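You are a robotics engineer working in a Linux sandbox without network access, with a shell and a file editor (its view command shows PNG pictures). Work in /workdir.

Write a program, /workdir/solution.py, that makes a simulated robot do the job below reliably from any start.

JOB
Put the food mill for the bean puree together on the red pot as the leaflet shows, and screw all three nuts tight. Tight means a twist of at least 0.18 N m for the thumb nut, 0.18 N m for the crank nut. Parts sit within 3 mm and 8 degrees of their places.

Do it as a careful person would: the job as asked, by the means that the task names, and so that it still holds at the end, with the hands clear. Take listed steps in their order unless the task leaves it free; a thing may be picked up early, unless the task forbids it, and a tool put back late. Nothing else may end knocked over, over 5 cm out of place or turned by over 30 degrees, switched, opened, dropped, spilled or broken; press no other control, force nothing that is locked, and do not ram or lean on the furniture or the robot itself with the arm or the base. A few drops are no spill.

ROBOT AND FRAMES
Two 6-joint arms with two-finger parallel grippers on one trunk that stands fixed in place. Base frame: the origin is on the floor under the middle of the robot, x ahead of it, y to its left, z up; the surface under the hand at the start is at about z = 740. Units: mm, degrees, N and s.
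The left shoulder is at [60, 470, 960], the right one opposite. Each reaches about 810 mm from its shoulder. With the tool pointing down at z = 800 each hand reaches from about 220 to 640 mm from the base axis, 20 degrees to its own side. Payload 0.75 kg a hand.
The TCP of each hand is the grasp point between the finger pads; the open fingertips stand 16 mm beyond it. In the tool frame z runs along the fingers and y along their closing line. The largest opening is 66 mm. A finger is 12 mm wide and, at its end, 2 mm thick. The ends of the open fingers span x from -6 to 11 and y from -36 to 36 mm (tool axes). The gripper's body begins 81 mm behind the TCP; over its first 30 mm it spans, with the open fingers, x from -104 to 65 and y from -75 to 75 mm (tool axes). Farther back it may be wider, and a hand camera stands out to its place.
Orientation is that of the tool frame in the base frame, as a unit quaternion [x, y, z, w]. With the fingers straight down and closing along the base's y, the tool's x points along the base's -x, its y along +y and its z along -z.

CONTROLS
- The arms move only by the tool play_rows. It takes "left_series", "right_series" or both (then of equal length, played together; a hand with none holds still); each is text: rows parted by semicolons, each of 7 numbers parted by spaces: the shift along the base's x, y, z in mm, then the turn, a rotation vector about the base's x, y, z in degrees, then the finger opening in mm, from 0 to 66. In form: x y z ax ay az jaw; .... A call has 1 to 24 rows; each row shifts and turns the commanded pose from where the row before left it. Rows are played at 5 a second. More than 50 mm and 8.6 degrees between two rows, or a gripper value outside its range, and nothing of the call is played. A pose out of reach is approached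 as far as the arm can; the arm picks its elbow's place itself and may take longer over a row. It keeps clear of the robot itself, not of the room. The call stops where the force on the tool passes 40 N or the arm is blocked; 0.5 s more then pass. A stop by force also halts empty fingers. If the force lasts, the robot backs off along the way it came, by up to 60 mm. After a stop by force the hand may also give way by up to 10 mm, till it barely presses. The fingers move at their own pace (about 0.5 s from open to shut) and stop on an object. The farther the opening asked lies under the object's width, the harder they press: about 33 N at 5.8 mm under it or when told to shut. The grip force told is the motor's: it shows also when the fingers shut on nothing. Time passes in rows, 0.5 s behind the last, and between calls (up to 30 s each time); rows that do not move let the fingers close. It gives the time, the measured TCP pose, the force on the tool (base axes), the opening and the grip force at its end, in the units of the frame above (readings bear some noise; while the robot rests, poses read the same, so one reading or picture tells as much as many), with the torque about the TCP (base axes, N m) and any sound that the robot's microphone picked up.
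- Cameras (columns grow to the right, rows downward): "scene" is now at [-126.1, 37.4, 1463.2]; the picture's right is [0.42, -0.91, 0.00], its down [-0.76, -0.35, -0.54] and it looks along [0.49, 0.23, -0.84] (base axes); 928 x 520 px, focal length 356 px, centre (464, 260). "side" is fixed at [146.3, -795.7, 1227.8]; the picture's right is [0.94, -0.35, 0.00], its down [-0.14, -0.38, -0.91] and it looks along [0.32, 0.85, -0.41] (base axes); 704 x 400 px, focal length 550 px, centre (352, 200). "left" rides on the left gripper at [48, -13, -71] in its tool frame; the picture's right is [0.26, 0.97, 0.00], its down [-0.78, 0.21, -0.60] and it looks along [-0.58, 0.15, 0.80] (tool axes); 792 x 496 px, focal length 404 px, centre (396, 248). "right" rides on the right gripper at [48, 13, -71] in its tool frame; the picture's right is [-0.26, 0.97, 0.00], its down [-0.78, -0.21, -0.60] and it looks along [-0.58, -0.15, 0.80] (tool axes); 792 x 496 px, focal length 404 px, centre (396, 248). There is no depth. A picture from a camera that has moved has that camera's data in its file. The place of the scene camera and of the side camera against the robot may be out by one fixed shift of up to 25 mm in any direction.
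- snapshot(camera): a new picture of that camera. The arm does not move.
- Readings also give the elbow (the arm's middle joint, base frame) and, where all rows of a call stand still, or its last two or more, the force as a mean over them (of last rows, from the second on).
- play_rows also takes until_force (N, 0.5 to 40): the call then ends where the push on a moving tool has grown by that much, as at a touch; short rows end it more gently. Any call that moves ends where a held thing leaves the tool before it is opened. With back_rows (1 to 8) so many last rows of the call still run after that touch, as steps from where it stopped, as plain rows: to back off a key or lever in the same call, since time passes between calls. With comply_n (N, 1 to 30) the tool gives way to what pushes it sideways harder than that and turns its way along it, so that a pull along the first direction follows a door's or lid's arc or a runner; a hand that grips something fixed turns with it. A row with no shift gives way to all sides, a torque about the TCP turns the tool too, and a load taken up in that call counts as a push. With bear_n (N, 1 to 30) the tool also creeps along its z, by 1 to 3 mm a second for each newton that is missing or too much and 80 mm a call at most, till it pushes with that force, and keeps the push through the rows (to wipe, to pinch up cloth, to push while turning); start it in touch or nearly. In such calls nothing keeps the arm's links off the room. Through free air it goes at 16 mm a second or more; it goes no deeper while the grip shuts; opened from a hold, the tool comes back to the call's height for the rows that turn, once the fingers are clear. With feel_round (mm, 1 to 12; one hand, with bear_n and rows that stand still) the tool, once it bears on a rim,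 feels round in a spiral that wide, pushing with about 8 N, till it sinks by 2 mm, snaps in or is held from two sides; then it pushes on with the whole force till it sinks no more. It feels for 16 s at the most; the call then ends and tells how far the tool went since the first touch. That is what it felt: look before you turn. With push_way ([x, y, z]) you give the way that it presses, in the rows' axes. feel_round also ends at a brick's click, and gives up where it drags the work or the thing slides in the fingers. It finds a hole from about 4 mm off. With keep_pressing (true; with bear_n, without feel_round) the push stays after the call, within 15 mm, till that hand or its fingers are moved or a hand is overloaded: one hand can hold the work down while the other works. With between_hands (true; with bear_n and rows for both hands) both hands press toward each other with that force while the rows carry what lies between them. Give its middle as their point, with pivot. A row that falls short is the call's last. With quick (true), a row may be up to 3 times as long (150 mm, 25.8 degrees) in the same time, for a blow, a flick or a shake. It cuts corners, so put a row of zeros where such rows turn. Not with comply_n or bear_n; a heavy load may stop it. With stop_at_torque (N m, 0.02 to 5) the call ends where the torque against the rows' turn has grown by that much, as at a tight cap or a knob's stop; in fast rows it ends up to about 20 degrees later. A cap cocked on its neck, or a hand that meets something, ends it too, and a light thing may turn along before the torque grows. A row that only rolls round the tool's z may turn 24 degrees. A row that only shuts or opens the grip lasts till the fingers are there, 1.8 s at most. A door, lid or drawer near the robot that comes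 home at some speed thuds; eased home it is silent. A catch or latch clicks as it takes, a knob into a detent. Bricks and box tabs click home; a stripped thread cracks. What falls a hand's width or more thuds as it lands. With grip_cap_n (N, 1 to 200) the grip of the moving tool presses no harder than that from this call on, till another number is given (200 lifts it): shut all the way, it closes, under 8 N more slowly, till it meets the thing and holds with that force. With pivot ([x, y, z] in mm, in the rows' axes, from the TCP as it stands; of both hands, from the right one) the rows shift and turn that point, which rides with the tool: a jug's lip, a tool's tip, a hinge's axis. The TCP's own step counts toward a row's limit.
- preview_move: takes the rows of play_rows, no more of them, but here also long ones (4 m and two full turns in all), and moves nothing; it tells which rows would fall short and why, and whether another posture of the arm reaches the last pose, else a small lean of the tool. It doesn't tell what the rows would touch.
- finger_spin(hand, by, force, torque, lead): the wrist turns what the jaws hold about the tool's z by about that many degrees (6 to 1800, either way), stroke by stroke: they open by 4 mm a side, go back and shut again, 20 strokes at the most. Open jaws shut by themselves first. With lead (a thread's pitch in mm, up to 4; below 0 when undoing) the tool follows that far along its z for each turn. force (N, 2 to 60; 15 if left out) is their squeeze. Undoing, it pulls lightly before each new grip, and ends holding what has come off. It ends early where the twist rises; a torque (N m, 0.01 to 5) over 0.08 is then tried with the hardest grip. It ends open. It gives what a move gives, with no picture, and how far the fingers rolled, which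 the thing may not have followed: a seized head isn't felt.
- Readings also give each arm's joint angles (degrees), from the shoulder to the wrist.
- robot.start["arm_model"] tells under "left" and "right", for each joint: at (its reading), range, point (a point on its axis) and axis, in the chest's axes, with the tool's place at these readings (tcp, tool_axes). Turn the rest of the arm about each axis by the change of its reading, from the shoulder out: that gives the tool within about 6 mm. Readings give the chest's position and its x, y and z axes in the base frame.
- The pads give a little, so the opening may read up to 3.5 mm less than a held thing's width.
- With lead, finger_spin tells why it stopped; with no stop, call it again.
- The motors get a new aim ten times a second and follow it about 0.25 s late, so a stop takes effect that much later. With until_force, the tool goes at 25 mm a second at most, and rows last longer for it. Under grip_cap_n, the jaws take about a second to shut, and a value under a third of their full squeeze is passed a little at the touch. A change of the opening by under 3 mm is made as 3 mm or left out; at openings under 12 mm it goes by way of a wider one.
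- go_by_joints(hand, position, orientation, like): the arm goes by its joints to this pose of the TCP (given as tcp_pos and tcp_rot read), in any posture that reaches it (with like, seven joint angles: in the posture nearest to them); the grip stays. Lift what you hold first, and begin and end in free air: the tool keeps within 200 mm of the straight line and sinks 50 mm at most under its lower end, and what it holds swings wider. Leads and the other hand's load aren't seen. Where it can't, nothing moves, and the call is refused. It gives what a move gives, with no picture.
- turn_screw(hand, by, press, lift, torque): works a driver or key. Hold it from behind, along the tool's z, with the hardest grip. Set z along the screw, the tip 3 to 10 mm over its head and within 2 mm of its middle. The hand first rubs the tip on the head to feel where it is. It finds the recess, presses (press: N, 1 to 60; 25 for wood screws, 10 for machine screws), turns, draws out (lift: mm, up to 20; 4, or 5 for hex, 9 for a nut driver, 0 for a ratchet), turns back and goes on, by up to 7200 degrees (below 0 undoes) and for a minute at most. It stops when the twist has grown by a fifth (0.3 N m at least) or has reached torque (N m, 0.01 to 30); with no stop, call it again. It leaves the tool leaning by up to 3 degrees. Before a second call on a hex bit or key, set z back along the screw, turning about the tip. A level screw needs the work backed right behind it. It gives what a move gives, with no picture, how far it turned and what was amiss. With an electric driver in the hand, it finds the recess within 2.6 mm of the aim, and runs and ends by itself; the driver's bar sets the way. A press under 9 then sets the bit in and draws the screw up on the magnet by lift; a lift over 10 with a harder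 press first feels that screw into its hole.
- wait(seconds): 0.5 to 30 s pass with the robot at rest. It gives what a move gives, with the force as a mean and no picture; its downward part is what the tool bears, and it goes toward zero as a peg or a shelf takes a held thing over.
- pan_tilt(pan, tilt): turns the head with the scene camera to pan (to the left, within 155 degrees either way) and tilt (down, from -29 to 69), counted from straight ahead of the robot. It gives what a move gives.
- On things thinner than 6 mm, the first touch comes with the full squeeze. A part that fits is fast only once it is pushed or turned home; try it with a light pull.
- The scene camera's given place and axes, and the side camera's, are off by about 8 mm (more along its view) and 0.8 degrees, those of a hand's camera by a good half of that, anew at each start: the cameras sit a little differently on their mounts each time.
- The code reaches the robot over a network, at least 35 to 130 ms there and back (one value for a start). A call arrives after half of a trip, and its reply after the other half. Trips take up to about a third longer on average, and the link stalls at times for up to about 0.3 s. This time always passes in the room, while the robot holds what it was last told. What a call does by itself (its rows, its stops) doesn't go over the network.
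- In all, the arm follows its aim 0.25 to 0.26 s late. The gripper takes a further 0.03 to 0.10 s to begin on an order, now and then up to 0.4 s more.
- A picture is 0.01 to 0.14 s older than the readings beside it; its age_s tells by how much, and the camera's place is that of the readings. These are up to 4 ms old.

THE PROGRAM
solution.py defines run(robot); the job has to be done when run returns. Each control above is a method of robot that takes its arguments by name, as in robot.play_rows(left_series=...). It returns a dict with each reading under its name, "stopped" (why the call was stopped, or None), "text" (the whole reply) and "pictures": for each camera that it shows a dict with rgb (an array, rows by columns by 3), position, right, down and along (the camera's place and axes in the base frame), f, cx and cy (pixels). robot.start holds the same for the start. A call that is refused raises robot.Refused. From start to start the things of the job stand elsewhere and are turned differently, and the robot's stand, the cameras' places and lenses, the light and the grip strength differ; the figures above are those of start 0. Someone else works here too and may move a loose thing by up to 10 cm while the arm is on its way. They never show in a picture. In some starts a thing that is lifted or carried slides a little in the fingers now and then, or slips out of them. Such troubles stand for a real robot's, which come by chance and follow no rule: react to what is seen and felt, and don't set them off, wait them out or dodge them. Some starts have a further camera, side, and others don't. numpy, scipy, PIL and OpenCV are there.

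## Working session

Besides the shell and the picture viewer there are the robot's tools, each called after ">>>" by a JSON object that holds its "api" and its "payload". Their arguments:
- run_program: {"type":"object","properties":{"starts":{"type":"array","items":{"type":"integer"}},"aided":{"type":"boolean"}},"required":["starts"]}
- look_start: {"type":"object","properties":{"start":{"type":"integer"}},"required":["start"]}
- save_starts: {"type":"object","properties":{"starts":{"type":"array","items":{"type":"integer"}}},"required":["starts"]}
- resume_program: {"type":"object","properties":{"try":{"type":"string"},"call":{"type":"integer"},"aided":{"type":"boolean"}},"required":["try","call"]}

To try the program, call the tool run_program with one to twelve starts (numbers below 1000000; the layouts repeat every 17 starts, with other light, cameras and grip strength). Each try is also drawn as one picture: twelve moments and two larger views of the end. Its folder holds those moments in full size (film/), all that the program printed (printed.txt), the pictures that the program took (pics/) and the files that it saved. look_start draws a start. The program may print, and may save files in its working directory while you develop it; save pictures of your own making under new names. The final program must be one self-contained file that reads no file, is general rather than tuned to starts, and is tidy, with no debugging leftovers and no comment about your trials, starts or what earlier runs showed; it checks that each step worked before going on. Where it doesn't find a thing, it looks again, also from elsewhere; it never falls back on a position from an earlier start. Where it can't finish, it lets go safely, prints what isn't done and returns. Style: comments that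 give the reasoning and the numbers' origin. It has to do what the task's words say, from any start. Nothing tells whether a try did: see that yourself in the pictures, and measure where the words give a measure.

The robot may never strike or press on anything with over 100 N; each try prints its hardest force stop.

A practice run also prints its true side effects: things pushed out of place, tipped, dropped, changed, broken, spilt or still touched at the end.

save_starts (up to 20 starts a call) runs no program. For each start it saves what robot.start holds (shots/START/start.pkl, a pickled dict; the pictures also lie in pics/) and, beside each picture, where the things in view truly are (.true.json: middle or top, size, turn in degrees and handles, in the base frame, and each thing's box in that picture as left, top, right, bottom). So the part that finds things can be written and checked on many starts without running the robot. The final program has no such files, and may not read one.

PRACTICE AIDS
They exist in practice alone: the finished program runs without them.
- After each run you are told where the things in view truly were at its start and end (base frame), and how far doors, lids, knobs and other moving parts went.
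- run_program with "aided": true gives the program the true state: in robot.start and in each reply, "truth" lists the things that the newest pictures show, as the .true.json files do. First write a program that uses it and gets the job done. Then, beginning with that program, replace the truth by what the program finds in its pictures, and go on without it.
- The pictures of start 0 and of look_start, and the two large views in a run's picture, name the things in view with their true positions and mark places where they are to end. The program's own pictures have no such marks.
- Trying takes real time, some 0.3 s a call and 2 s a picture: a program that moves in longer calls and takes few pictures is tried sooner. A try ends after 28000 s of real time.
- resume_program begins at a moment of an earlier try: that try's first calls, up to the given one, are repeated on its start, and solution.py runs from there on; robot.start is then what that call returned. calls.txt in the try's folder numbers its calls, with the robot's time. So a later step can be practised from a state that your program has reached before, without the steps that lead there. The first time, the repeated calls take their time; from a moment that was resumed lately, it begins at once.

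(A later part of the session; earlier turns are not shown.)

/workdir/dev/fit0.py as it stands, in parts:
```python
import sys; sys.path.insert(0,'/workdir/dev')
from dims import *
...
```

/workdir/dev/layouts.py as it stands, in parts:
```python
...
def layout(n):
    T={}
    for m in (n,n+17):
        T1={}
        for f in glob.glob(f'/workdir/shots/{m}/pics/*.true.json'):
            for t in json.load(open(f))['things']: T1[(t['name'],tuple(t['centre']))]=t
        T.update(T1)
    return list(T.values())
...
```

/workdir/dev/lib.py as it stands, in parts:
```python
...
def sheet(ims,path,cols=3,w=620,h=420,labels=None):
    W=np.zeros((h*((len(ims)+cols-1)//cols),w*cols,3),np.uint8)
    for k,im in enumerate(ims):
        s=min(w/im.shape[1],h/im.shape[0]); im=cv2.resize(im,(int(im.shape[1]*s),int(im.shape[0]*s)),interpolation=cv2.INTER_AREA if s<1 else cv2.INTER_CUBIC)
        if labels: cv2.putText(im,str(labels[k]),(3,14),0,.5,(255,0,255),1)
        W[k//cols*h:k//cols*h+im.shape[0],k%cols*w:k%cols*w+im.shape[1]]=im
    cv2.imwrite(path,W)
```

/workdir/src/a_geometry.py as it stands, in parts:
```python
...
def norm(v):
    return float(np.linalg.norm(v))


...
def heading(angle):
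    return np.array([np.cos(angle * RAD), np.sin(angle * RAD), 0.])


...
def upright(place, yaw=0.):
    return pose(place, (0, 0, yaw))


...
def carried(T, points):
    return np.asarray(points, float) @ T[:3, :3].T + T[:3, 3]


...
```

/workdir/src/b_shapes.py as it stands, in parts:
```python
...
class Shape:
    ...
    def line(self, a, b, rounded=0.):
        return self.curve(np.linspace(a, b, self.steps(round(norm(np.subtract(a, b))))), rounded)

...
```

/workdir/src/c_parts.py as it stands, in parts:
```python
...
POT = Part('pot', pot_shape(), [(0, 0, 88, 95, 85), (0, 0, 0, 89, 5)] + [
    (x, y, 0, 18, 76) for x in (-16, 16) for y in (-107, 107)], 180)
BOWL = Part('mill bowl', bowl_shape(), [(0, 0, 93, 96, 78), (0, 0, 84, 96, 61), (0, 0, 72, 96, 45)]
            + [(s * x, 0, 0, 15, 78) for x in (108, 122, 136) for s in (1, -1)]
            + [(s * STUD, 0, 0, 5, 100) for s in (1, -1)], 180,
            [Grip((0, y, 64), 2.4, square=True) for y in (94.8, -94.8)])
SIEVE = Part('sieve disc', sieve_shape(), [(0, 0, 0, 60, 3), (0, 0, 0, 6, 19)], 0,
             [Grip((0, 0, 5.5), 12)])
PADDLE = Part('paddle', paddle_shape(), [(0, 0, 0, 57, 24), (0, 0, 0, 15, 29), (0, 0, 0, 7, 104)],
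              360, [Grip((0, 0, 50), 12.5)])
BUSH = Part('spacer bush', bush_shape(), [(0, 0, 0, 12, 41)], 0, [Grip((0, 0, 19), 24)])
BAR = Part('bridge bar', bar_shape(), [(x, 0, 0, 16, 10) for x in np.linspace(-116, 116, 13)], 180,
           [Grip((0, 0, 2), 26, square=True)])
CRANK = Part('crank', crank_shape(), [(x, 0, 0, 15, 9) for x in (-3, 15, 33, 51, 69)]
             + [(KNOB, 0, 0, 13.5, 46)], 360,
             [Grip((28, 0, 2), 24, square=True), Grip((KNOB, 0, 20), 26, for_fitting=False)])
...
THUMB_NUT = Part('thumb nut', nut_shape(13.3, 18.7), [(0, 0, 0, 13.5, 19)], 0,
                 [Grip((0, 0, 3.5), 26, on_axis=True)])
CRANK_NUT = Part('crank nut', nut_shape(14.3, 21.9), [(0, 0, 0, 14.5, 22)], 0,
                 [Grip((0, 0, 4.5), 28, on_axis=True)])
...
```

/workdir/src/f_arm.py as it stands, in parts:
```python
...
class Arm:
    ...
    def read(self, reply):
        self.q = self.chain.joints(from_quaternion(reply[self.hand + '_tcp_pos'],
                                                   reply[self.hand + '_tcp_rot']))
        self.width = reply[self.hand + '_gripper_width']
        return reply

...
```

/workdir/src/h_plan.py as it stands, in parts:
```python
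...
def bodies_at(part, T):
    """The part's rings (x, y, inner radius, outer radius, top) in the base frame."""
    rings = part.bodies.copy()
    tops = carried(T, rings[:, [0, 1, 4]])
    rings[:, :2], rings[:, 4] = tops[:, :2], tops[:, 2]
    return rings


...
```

```bash
cd /workdir; cat dev/lib.py dev/layouts.py dev/t_servo.py dev/t_prev.py; python dev/layouts.py; ls runs; ls runs/007_start14 | head; cat runs/007_start14/calls.txt | head
```

```text
import glob,os,pickle,json,sys
_src=os.path.join(os.path.dirname(os.path.abspath(__file__)),'..','src')
for _f in sorted(glob.glob(_src+'/[a-y]_*.py')): exec(compile(open(_f).read(),_f,'exec'))
np.set_printoptions(suppress=True,linewidth=200,precision=2)
def overlay(view,items,scale=2,crop=None,pad=25):
    """items: (shape,T,others,color)"""
    im=cv2.resize(view.rgb[...,::-1],None,fx=scale,fy=scale,interpolation=cv2.INTER_CUBIC); allp=[]
    for it in items:
        o=Outline(view,it[0],it[1],it[2] if len(it)>2 else ())
        for p in o.pixels: cv2.circle(im,tuple(np.rint(((p+.5)*scale-.5)*16).astype(int)),16,it[3] if len(it)>3 else (0,255,0),-1,cv2.LINE_AA,4)
        allp.append(o.pixels)
    allp=np.vstack(allp) if allp else []
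    if crop and len(allp):
        lo=np.maximum((allp.min(0)-pad)*scale,0).astype(int); hi=((allp.max(0)+pad)*scale).astype(int); im=im[lo[1]:hi[1],lo[0]:hi[0]]
    return im
def sheet(ims,path,cols=3,w=620,h=420,labels=None):
    W=np.zeros((h*((len(ims)+cols-1)//cols),w*cols,3),np.uint8)
    for k,im in enumerate(ims):
        s=min(w/im.shape[1],h/im.shape[0]); im=cv2.resize(im,(int(im.shape[1]*s),int(im.shape[0]*s)),interpolation=cv2.INTER_AREA if s<1 else cv2.INTER_CUBIC)
        if labels: cv2.putText(im,str(labels[k]),(3,14),0,.5,(255,0,255),1)
        W[k//cols*h:k//cols*h+im.shape[0],k%cols*w:k%cols*w+im.shape[1]]=im
    cv2.imwrite(path,W)
import json,glob,numpy as np
def layout(n):
    T={}
    for m in (n,n+17):
        T1={}
        for f in glob.glob(f'/workdir/shots/{m}/pics/*.true.json'):
            for t in json.load(open(f))['things']: T1[(t['name'],tuple(t['centre']))]=t
        T.update(T1)
    return list(T.values())
if __name__=='__main__':
  for n in range(17):
    s=''
    for t in sorted(layout(n),key=lambda t:t['name']):
        c=np.array(t['centre'][:2]); nm=t['name'].split()[-1][:4] if 'nut' not in t['name'] else t['name'][0]+'nut'
        if nm in('pan','rack','leaf') or 'inner' in t['name']: continue
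        s+=' %s %d/%d'%(nm,np.hypot(*(c-(60,470))),np.hypot(*(c-(60,-470))))
    print(n,s)

def run(robot):
    np.set_printoptions(suppress=True,linewidth=250,precision=2)
    W=World(robot.start); a=Arm(robot,W,'left')
    DOWN=pose(turn=(0,180,0))
    T=upright((60+500,470,900),0)@DOWN
    a.swing(T); a.glide(T)
    def raw(du,rest=1,n=1):
        A,B=a.chain.tool(a.aim),a.chain.tool(a.aim+du); a.aim=a.aim+du
        return a.play([np.r_[(B-A)[:3,3],rotvec((B@inv(A))[:3,:3])]/n]*n+[np.zeros(6)]*rest)
    for j,st,ax in ((4,.07,0),(3,.07,1),(0,.04,1)):
        p0=a.tool[:3,3].copy(); out=[]
        for k in range(36):
            raw(np.eye(6)[j]*st*(1 if k<18 else -1)); out.append((a.tool[:3,3]-p0)[ax])
        print('joint',j,'step',st,np.round(out[:18],1),np.round(out[18:],1))
    for n,rest in ((8,3),(3,3)):
      du=np.array([1,1.,1.5,1.5,-2.5,1.5]); p0=a.tool
      for k in range(5):
        raw(-du*2,1,2); raw(du,1,1); o=raw(du,rest,n); print('rep',n,a.error(p0),o['left_joint angles'])
    for k in range(4): o=robot.wait(seconds=1); a.read(o); print('wait',a.error(p0))

def run(robot):
    W=World(robot.start); a=Arm(robot,W,'left'); DOWN=pose(turn=(0,180,0))
    for yaw in (90,-90,0):
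      a.swing(upright((260,300,920),yaw)@DOWN); p=a.chain.tool(a.aim)[:3,3]
      for x,z,j in ((260,758,66),(240,758,66),(224,758,66),(224,758,36),(205,758,36),(150,858,36),(150,835,36)):
        o=robot.preview_move(left_series='%.1f 0 0 0 0 0 %d;0 0 %.1f 0 0 0 %d'%(x-p[0],j,z-p[2],j)); print(yaw,x,z,j,o['text'][:230].replace('\n',' '))
0  bar 217/823 cran 760/371 cnut 708/538 pot 514/718 bowl 374/1015 padd 652/465 disc 903/616 bush 461/565 tnut 405/634 tnut 567/454
1  bar 242/1013 cran 404/606 cnut 770/566 pot 379/813 bowl 479/1212 padd 494/647 disc 847/672 bush 596/585 tnut 506/512 tnut 653/515
2  bar 366/852 cran 398/665 cnut 677/455 pot 592/686 bowl 494/960 padd 816/575 disc 932/376 bush 723/493 tnut 575/492 tnut 618/428
3  bar 273/964 cran 397/680 cnut 657/565 pot 538/803 bowl 475/1072 padd 714/660 disc 870/590 bush 750/382 tnut 624/502 tnut 784/440
4  bar 334/944 cran 463/687 cnut 732/564 pot 600/777 bowl 544/1033 padd 784/687 disc 962/615 bush 733/366 tnut 871/507 tnut 804/342
5  bar 361/817 cran 468/559 cnut 746/482 pot 653/656 bowl 605/1004 padd 892/283 disc 942/546 bush 677/400 tnut 897/385 tnut 752/348
6  bar 303/883 cran 404/650 cnut 646/459 pot 597/756 bowl 502/1053 padd 760/617 disc 954/524 bush 930/297 tnut 684/396 tnut 914/370
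7  bar 235/855 cran 616/437 cnut 856/580 pot 529/660 bowl 408/963 padd 756/623 disc 867/251 bush 879/519 tnut 441/574 tnut 802/457
8  bar 386/881 cran 586/621 cnut 831/439 pot 582/878 bowl 574/1152 padd 731/713 disc 915/650 bush 643/550 tnut 655/640 tnut 585/542
9  bar 224/1039 cran 531/625 cnut 573/464 pot 449/830 bowl 432/1128 padd 727/315 disc 723/526 bush 738/689 tnut 453/584 tnut 515/530
10  bar 276/910 cran 697/424 cnut 602/562 pot 525/742 bowl 467/1046 padd 774/647 disc 843/498 bush 494/546 tnut 663/539 tnut 873/368
11  bar 281/908 cran 634/493 cnut 775/578 pot 562/826 bowl 504/1114 padd 652/628 disc 860/492 bush 367/736 tnut 736/399 tnut 539/606
12  bar 254/949 cran 309/750 cnut 769/727 pot 548/811 bowl 455/1088 padd 604/614 disc 744/516 bush 699/401 tnut 465/653 tnut 548/538
13  bar 289/1050 cran 460/634 cnut 734/493 pot 539/839 bowl 510/1101 padd 682/705 disc 814/604 bush 582/499 tnut 420/702 tnut 738/382 tnut 421/702
14  bar 264/911 cran 455/622 cnut 588/548 pot 501/863 pot 501/864 bowl 434/1133 padd 685/729 disc 670/404 bush 516/578 tnut 772/582 tnut 546/651 tnut 771/583 tnut 545/652
15  bar 273/868 cran 486/599 cnut 737/443 pot 604/723 bowl 449/986 padd 753/580 disc 943/536 bush 662/471 tnut 812/369 tnut 887/277
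16  bar 383/953 cran 628/534 cnut 609/462 pot 458/764 pot 458/765 bowl 529/1171 padd 777/453 disc 940/652 bush 523/635 tnut 505/594 tnut 536/492 tnut 504/595 tnut 535/493
002_start6
003_start0
005_start14
006_start4
006_start6
007_start14
008_start0
009_start0
010_start9
calls.txt
film
film.png
log.pkl
moves.pkl
pics
printed.txt
solution.py
1 2.9 s play_rows
2 5.9 s play_rows
3 6.0 s snapshot
4 7.6 s play_rows
5 7.7 s snapshot
6 9.3 s play_rows
7 9.5 s snapshot
8 11.1 s play_rows
9 11.2 s snapshot
10 12.6 s play_rows
```

View /workdir/start0/pics/000_scene.png

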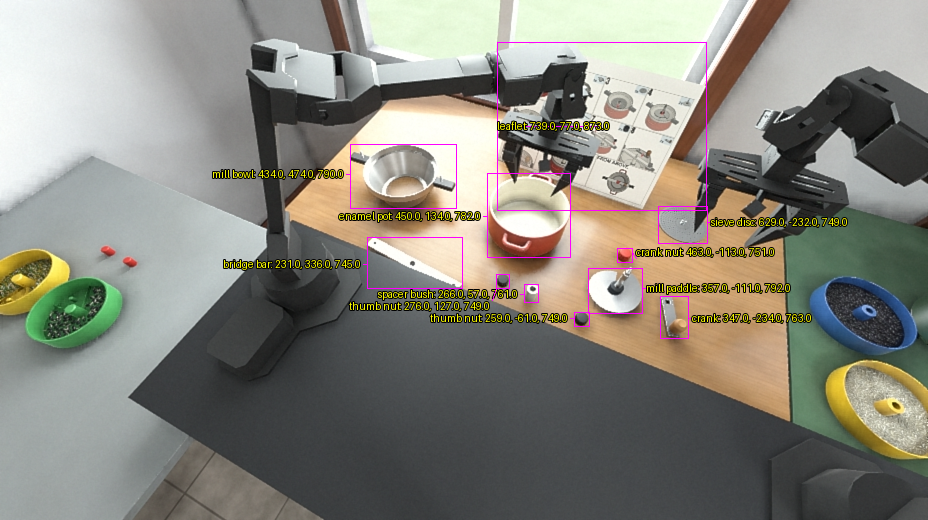

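```bash
cd /workdir; for d in runs/006_start4 runs/006_start6; do ls $d; tail -n 25 $d/printed.txt | cut -c1-260; done; grep -n "def run" -A45 runs/006_start4/solution.py | cut -c1-200
```

```text
calls.txt
film
film.png
log.pkl
moves.pkl
pics
printed.txt
solution.py
l go [480.6 185.8 900. ] err [-3.3  2.   0.5] [ 0.7 -0.6 -0.2] F [-8.9, 5.6, 0.1] 40.0 
l go [480.6 185.8 812. ] err [-0.6 -0.4  5.8] [ 0.4 -1.  -0.3] F [0.2, -0.9, 2.9] 40.0 
l go [480.6 185.8 812. ] err [-0.2 -0.6  5.7] [ 0.2 -1.2 -0.1] F [0.8, -0.2, 4.2] 5.7 
l go [460.6 191.8 812. ] err [6.7 1.3 5.8] [-0.2 -1.7  0.6] F [13.2, -6.8, 2.7] 5.7 
{'name': 'enamel pot', 'centre': [541.0, 138.0, 782.0], 'size': [190.0, 253.0, 85.0], 'yaw': -87.0, 'tilt': 0, 'foot_top_z': [740.0, 825.0]}
l go [440.6 197.8 812. ] err [9.3 3.2 5.7] [-0.3 -1.9  0.9] F [14.0, -7.1, 3.3] 5.9 
{'name': 'enamel pot', 'centre': [524.0, 146.0, 782.0], 'size': [190.0, 253.0, 85.0], 'yaw': -87.0, 'tilt': 0, 'foot_top_z': [740.0, 825.0]}
l go [420.6 203.8 812. ] err [9.2 4.7 5.6] [-0.2 -1.7  1.1] F [13.1, -6.2, 0.5] 5.7 
{'name': 'enamel pot', 'centre': [505.0, 154.0, 782.0], 'size': [190.0, 253.0, 85.0], 'yaw': -87.0, 'tilt': 0, 'foot_top_z': [740.0, 825.0]}
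l go [400.6 209.8 812. ] err [9.9 5.2 5.7] [-0.3 -1.8  1.2] F [12.9, -5.5, 1.6] 5.9 
{'name': 'enamel pot', 'centre': [485.0, 161.0, 782.0], 'size': [190.0, 253.0, 85.0], 'yaw': -86.0, 'tilt': 0, 'foot_top_z': [740.0, 825.0]}
l go [380.6 215.8 812. ] err [10.2  4.7  5.5] [-0.1 -1.7  1.4] F [13.2, -5.4, 0.5] 5.7 
{'name': 'enamel pot', 'centre': [466.0, 167.0, 782.0], 'size': [190.0, 253.0, 85.0], 'yaw': -86.0, 'tilt': 0, 'foot_top_z': [740.0, 825.0]}
l go [380.6 215.8 820. ] err [ 4.1  6.4 -2.5] [ 0.5 -1.   1.3] F [10.6, -5.6, -6.0] 5.7 
{'name': 'enamel pot', 'centre': [460.0, 169.0, 782.0], 'size': [190.0, 253.0, 85.0], 'yaw': -86.0, 'tilt': 0, 'foot_top_z': [740.0, 825.0]}
l go [380.6 215.8 830. ] err [ -2.7   8.4 -11.5] [1.6 0.4 0.9] F [7.6, -3.2, -13.9] 5.7 
{'name': 'enamel pot', 'centre': [453.0, 172.0, 783.0], 'size': [190.0, 253.0, 85.0], 'yaw': -85.0, 'tilt': 0, 'foot_top_z': [740.0, 826.0]}
l go [380.6 215.8 845. ] err [ -7.2  12.2 -16.9] [2.5 1.5 0.9] F [4.4, -1.9, -17.7] 5.6 
{'name': 'enamel pot', 'centre': [446.0, 175.0, 788.0], 'size': [190.0, 253.0, 85.0], 'yaw': -86.0, 'tilt': 3, 'foot_top_z': [736.0, 839.0]}
l go [380.6 215.8 860. ] err [ -8.5  12.4 -20.3] [2.8 1.9 0.9] F [2.4, -1.7, -18.4] 6.1 
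{'name': 'enamel pot', 'centre': [443.0, 176.0, 793.0], 'size': [190.0, 253.0, 85.0], 'yaw': -87.0, 'tilt': 7, 'foot_top_z': [732.0, 855.0]}
l go [380.6 215.8 812. ] err [-3.7  7.1  8.6] [ 1.  -0.2  0.7] F [-4.1, 4.9, 12.7] 5.6 
{'name': 'enamel pot', 'centre': [451.0, 168.0, 784.0], 'size': [190.0, 253.0, 85.0], 'yaw': -86.0, 'tilt': 1, 'foot_top_z': [739.0, 830.0]}
l go [380.6 215.8 812. ] err [-3.3  6.2  8.7] [ 0.8 -0.3  0.7] F [1.3, -0.9, 0.4] 29.6 
l go [380.6 215.8 920. ] err [-2.8  5.5 -5.4] [1.3 0.4 0.7] F [0.7, -0.6, -3.9] 29.6 
calls.txt
film
film.png
log.pkl
moves.pkl
pics
printed.txt
solution.py
l go [465.6 170.8 900. ] err [-1.9  5.5  0.8] [ 0.5 -0.3 -0. ] F [-7.1, 5.3, -0.6] 40.2 
l go [465.6 170.8 812. ] err [0.6 2.9 6.2] [ 0.1 -0.7 -0. ] F [0.5, 0.4, 1.4] 40.2 
l go [465.6 170.8 812. ] err [0.9 3.1 5.7] [ 0.2 -0.8  0.6] F [4.2, -3.1, 5.6] 7.0 
l go [445.6 176.8 812. ] err [10.1  5.8  5.5] [-0.3 -2.3  1. ] F [14.4, -5.4, 2.8] 6.2 
{'name': 'enamel pot', 'centre': [526.0, 117.0, 782.0], 'size': [190.0, 253.0, 85.0], 'yaw': -4.0, 'tilt': 0, 'foot_top_z': [740.0, 825.0]}
l go [425.6 182.8 812. ] err [10.1  6.8  5.4] [-0.2 -2.2  1.2] F [13.4, -6.2, 0.6] 6.2 
{'name': 'enamel pot', 'centre': [506.0, 124.0, 782.0], 'size': [190.0, 253.0, 85.0], 'yaw': -4.0, 'tilt': 0, 'foot_top_z': [740.0, 825.0]}
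l go [405.6 188.8 812. ] err [10.1  6.2  5.4] [-0.1 -1.9  1.3] F [13.3, -4.8, 1.3] 6.2 
{'name': 'enamel pot', 'centre': [486.0, 130.0, 782.0], 'size': [190.0, 253.0, 85.0], 'yaw': -4.0, 'tilt': 0, 'foot_top_z': [740.0, 825.0]}
l go [385.6 194.8 812. ] err [10.7  6.   5.2] [-0.1 -1.9  1.2] F [11.7, -5.3, 1.4] 6.2 
{'name': 'enamel pot', 'centre': [466.0, 135.0, 782.0], 'size': [190.0, 253.0, 85.0], 'yaw': -4.0, 'tilt': 0, 'foot_top_z': [740.0, 825.0]}
l go [365.6 200.8 812. ] err [8.9 6.  5.2] [-0.  -1.8  1. ] F [12.0, -6.7, 0.3] 6.2 
{'name': 'enamel pot', 'centre': [444.0, 140.0, 782.0], 'size': [190.0, 253.0, 85.0], 'yaw': -5.0, 'tilt': 0, 'foot_top_z': [740.0, 825.0]}
l go [365.6 200.8 820. ] err [ 3.6  8.1 -2.8] [ 0.9 -0.7  1.3] F [9.3, -4.6, -8.4] 5.9 
{'name': 'enamel pot', 'centre': [438.0, 142.0, 782.0], 'size': [190.0, 253.0, 85.0], 'yaw': -5.0, 'tilt': 0, 'foot_top_z': [740.0, 825.0]}
l go [365.6 200.8 830. ] err [ -2.8  10.8 -12.2] [1.8 0.7 1.2] F [9.2, -5.2, -16.6] 5.5 
{'name': 'enamel pot', 'centre': [431.0, 145.0, 783.0], 'size': [190.0, 253.0, 85.0], 'yaw': -6.0, 'tilt': 0, 'foot_top_z': [740.0, 825.0]}
l go [365.6 200.8 845. ] err [ -8.   12.9 -17.5] [2.6 1.4 0.6] F [6.6, -4.9, -18.4] 5.9 
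{'name': 'enamel pot', 'centre': [425.0, 148.0, 787.0], 'size': [190.0, 253.0, 85.0], 'yaw': -6.0, 'tilt': 3, 'foot_top_z': [737.0, 838.0]}
l go [365.6 200.8 860. ] err [-11.8  12.3 -21. ] [3.  2.2 0. ] F [2.3, -1.8, -19.0] 6.6 
{'name': 'enamel pot', 'centre': [420.0, 150.0, 793.0], 'size': [190.0, 253.0, 85.0], 'yaw': -5.0, 'tilt': 7, 'foot_top_z': [733.0, 853.0]}
l go [365.6 200.8 812. ] err [-4.   7.5  6.5] [ 1.1 -0.1  0.6] F [-4.8, 5.2, 13.8] 5.5 
{'name': 'enamel pot', 'centre': [429.0, 141.0, 782.0], 'size': [190.0, 253.0, 85.0], 'yaw': -7.0, 'tilt': 0, 'foot_top_z': [740.0, 825.0]}
l go [365.6 200.8 812. ] err [-3.6  7.2  6.4] [ 1.  -0.3  0.7] F [1.9, -1.0, -0.7] 30.4 
l go [365.6 200.8 920. ] err [-4.   5.8 -6.4] [1.1 0.3 0.3] F [-0.4, -0.6, -3.1] 30.4 
54:def run(robot):
55-    b=B(robot); t0=time.time()
56-    b.go('right',[330,-400,1030],R0)
57-    for h,sg in (('left',1),('right',-1)):
58-        for p,R in (([330,sg*300,950],R0),([520,sg*200,930],Rz(-sg*40)@R0),([600,sg*200,950],Rz(-sg*20)@Ry(-30)@R0)):
59-            b.go(h,p,R,still=4); q=ikn(h,np.array(p,float),R)
60-            for k in (1,2,3,2.5,2,1.5,1,.5,0,-1,-2,-1.5,-1,-.5,0,.5,1):
61-                b.go(h,*fkn(h,q+k*np.array([.5,1,-1,1,1,1])),still=4,quiet=True)
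62-        b.go(h,[330,sg*400,1030],R0)
63-    print('time',time.time()-t0,b.last['t'])
64-    h='left'; c=np.array(b.tr('enamel pot')['centre'],float)
65-    u=np.array([-.8,.6,0]); R=Rz(-127+180)@R0
66-    g=c+u*93; 
67-    b.go(h,[g[0],g[1],900],R,jaw=40,still=2); b.snap(h)
68-    b.go(h,[g[0],g[1],812],R,step=15,still=2); b.snap(h)
69-    b.go(h,[g[0],g[1],812],R,jaw=0,still=3); b.snap(h)
70-    for i in range(1,6):
71-        b.go(h,[g[0]-20*i,g[1]+6*i,812],R,step=5,still=2); print(b.tr('enamel pot'))
72-    for z in (820,830,845,860,812):
73-        b.go(h,[g[0]-100,g[1]+30,z],R,step=5,still=3); print(b.tr('enamel pot'))
74-        if z==860: b.snap('side')
75-    b.go(h,[g[0]-100,g[1]+30,812],R,jaw=30,still=3)
76-    b.go(h,[g[0]-100,g[1]+30,920],R); b.snap('scene')
77-    b.save()
```

```bash
cd /workdir; python - <<'E'
import json
d=json.load(open('shots/9/pics/000_scene.true.json'))
print(d.keys())
for t in d['things']: print(t)
E
```

```text
dict_keys(['time_s', 'things'])
{'name': 'enamel pot', 'centre': [457.0, 260.0, 782.0], 'size': [190.0, 253.0, 85.0], 'yaw': -81.0, 'tilt': 0, 'foot_top_z': [740.0, 825.0], 'box': [403, 137, 479, 217]}
{'name': 'mill bowl', 'centre': [479.0, 578.0, 790.0], 'size': [296.0, 192.0, 100.0], 'yaw': -96.0, 'tilt': 0, 'foot_top_z': [740.0, 840.0], 'box': [282, 115, 382, 177]}
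{'name': 'sieve disc', 'centre': [463.0, -131.0, 749.0], 'size': [119.0, 119.0, 19.0], 'yaw': -153.0, 'tilt': 0, 'foot_top_z': [740.0, 759.0], 'box': [566, 204, 614, 242]}
{'name': 'mill paddle', 'centre': [263.0, -229.0, 792.0], 'size': [112.0, 112.0, 104.0], 'yaw': -138.0, 'tilt': 0, 'foot_top_z': [740.0, 844.0], 'box': [601, 279, 652, 324]}
{'name': 'spacer bush', 'centre': [597.0, -37.0, 761.0], 'size': [24.0, 23.0, 41.0], 'yaw': 63.0, 'tilt': 0, 'foot_top_z': [740.0, 781.0], 'box': [557, 163, 569, 180]}
{'name': 'bridge bar', 'centre': [271.0, 548.0, 745.0], 'size': [254.0, 26.0, 10.0], 'yaw': 100.0, 'tilt': 0, 'foot_top_z': [740.0, 750.0], 'box': [261, 208, 362, 228]}
{'name': 'crank', 'centre': [395.0, 58.0, 763.0], 'size': [94.0, 27.0, 46.0], 'yaw': 146.0, 'tilt': 0, 'foot_top_z': [740.0, 786.0], 'box': [494, 212, 528, 239]}
{'name': 'thumb nut', 'centre': [278.0, 72.0, 749.0], 'size': [26.0, 26.0, 19.0], 'yaw': -92.0, 'tilt': 0, 'foot_top_z': [740.0, 759.0], 'box': [489, 255, 501, 269]}
{'name': 'thumb nut', 'centre': [289.0, 8.0, 749.0], 'size': [26.0, 26.0, 19.0], 'yaw': 93.0, 'tilt': 0, 'foot_top_z': [740.0, 759.0], 'box': [516, 258, 529, 272]}
{'name': 'crank nut', 'centre': [279.0, -60.0, 751.0], 'size': [28.0, 28.0, 22.0], 'yaw': -77.0, 'tilt': 0, 'foot_top_z': [740.0, 762.0], 'box': [544, 268, 558, 283]}
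{'name': 'leaflet', 'centre': [732.0, 331.0, 873.0], 'size': [420.0, 193.0, 265.0], 'yaw': -87.0, 'tilt': 0, 'foot_top_z': [740.0, 1005.0], 'box': [373, 13, 534, 153]}
```

```bash
cd /workdir; cat > dev/sim.py <<'E'
exec(open('/workdir/dev/lib.py').read().replace("os.path.dirname(os.path.abspath(__file__))","'/workdir/dev'"))
sys.path.insert(0,'/workdir/dev')
from layouts import layout
NAMES={'enamel pot':POT,'mill bowl':BOWL,'sieve disc':SIEVE,'mill paddle':PADDLE,'spacer bush':BUSH,'bridge bar':BAR,'crank':CRANK,'thumb nut':THUMB_NUT,'crank nut':CRANK_NUT}
def truth_pose(t):
    p=NAMES[t['name']]; c=np.array(t['centre'],float); c[2]=t['foot_top_z'][0]
    if p is CRANK: c-=33*heading(t['yaw'])
    return upright(c,t['yaw'])
def layout_things(n):
    out=[]
    for t in layout(n):
        if t['name'] in NAMES and not any(p is NAMES[t['name']] and norm((T-truth_pose(t))[:2,3])<10 for p,T in out): out.append((NAMES[t['name']],truth_pose(t)))
    return out
def leaflet(n): return [t for t in layout(n) if t['name']=='leaflet'][0]
S=0.42
def px(p): return (int((760-p[1])*S),int((860-p[0])*S))
def plot(n,things,extra=()):
    im=np.full((int(860*S),int(1250*S),3),255,np.uint8)
    cv2.line(im,px((186,760)),px((186,-500)),(0,0,0),1)
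    cv2.circle(im,px((60,470)),int(572*S),(255,150,150),1); cv2.circle(im,px((60,-470)),int(585*S),(150,150,255),1); cv2.circle(im,px((60,-470)),int(700*S),(200,200,255),1)
    L=leaflet(n); P=carried(upright(L['centre'],L['yaw']),[(-210,-96,0),(210,-96,0),(210,96,0),(-210,96,0)]); cv2.polylines(im,[np.array([px(p) for p in P])],True,(0,150,150),1)
    for col,lst in (((0,0,0),things),((0,160,0),extra)):
      for p,T in lst:
        for r in bodies_at(p,T): cv2.circle(im,px(r),int(r[3]*S),(0,0,255) if p in(POT,CRANK_NUT) and col==(0,0,0) else col,1)
        cv2.putText(im,p.name.split()[-1][:3] if p is not THUMB_NUT else 'tn',px(T[:3,3]+(0,-14,0)),0,.35,(200,0,200),1)
    cv2.putText(im,str(n),(5,20),0,.7,(0,0,0),2)
    return im
E
python - <<'E'
exec(open('/workdir/dev/sim.py').read())
sheet([plot(n,layout_things(n)) for n in range(17)],'/tmp/lay.png',4,500,345)
E
```

```text
Traceback (most recent call last):
  File "<stdin>", line 2, in <module>
  File "<string>", line 21, in plot
  File "<string>", line 14, in leaflet
IndexError: list index out of range
```

```bash
cd /workdir; sed -i "s/def leaflet(n): return \[t for t in layout(n) if t\['name'\]=='leaflet'\]\[0\]/def leaflet(n): return ([t for t in layout(n) if t['name']=='leaflet']+[dict(centre=[2000,0,0],yaw=0)])[0]/" dev/sim.py; python - <<'E'
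exec(open('/workdir/dev/sim.py').read())
print([(n,len(layout_things(n)),leaflet(n)['centre']) for n in range(17)])
sheet([plot(n,layout_things(n)) for n in range(17)],'/tmp/lay.png',4,500,345)
E
```

```text
[(0, 10, [739.0, 77.0, 873.0]), (1, 10, [693.0, 178.0, 873.0]), (2, 10, [806.0, 99.0, 873.0]), (3, 10, [2000, 0, 0]), (4, 10, [2000, 0, 0]), (5, 10, [2000, 0, 0]), (6, 10, [2000, 0, 0]), (7, 10, [730.0, 54.0, 873.0]), (8, 10, [2000, 0, 0]), (9, 10, [732.0, 331.0, 873.0]), (10, 10, [2000, 0, 0]), (11, 10, [2000, 0, 0]), (12, 10, [2000, 0, 0]), (13, 10, [2000, 0, 0]), (14, 10, [2000, 0, 0]), (15, 10, [2000, 0, 0]), (16, 10, [2000, 0, 0])]
```

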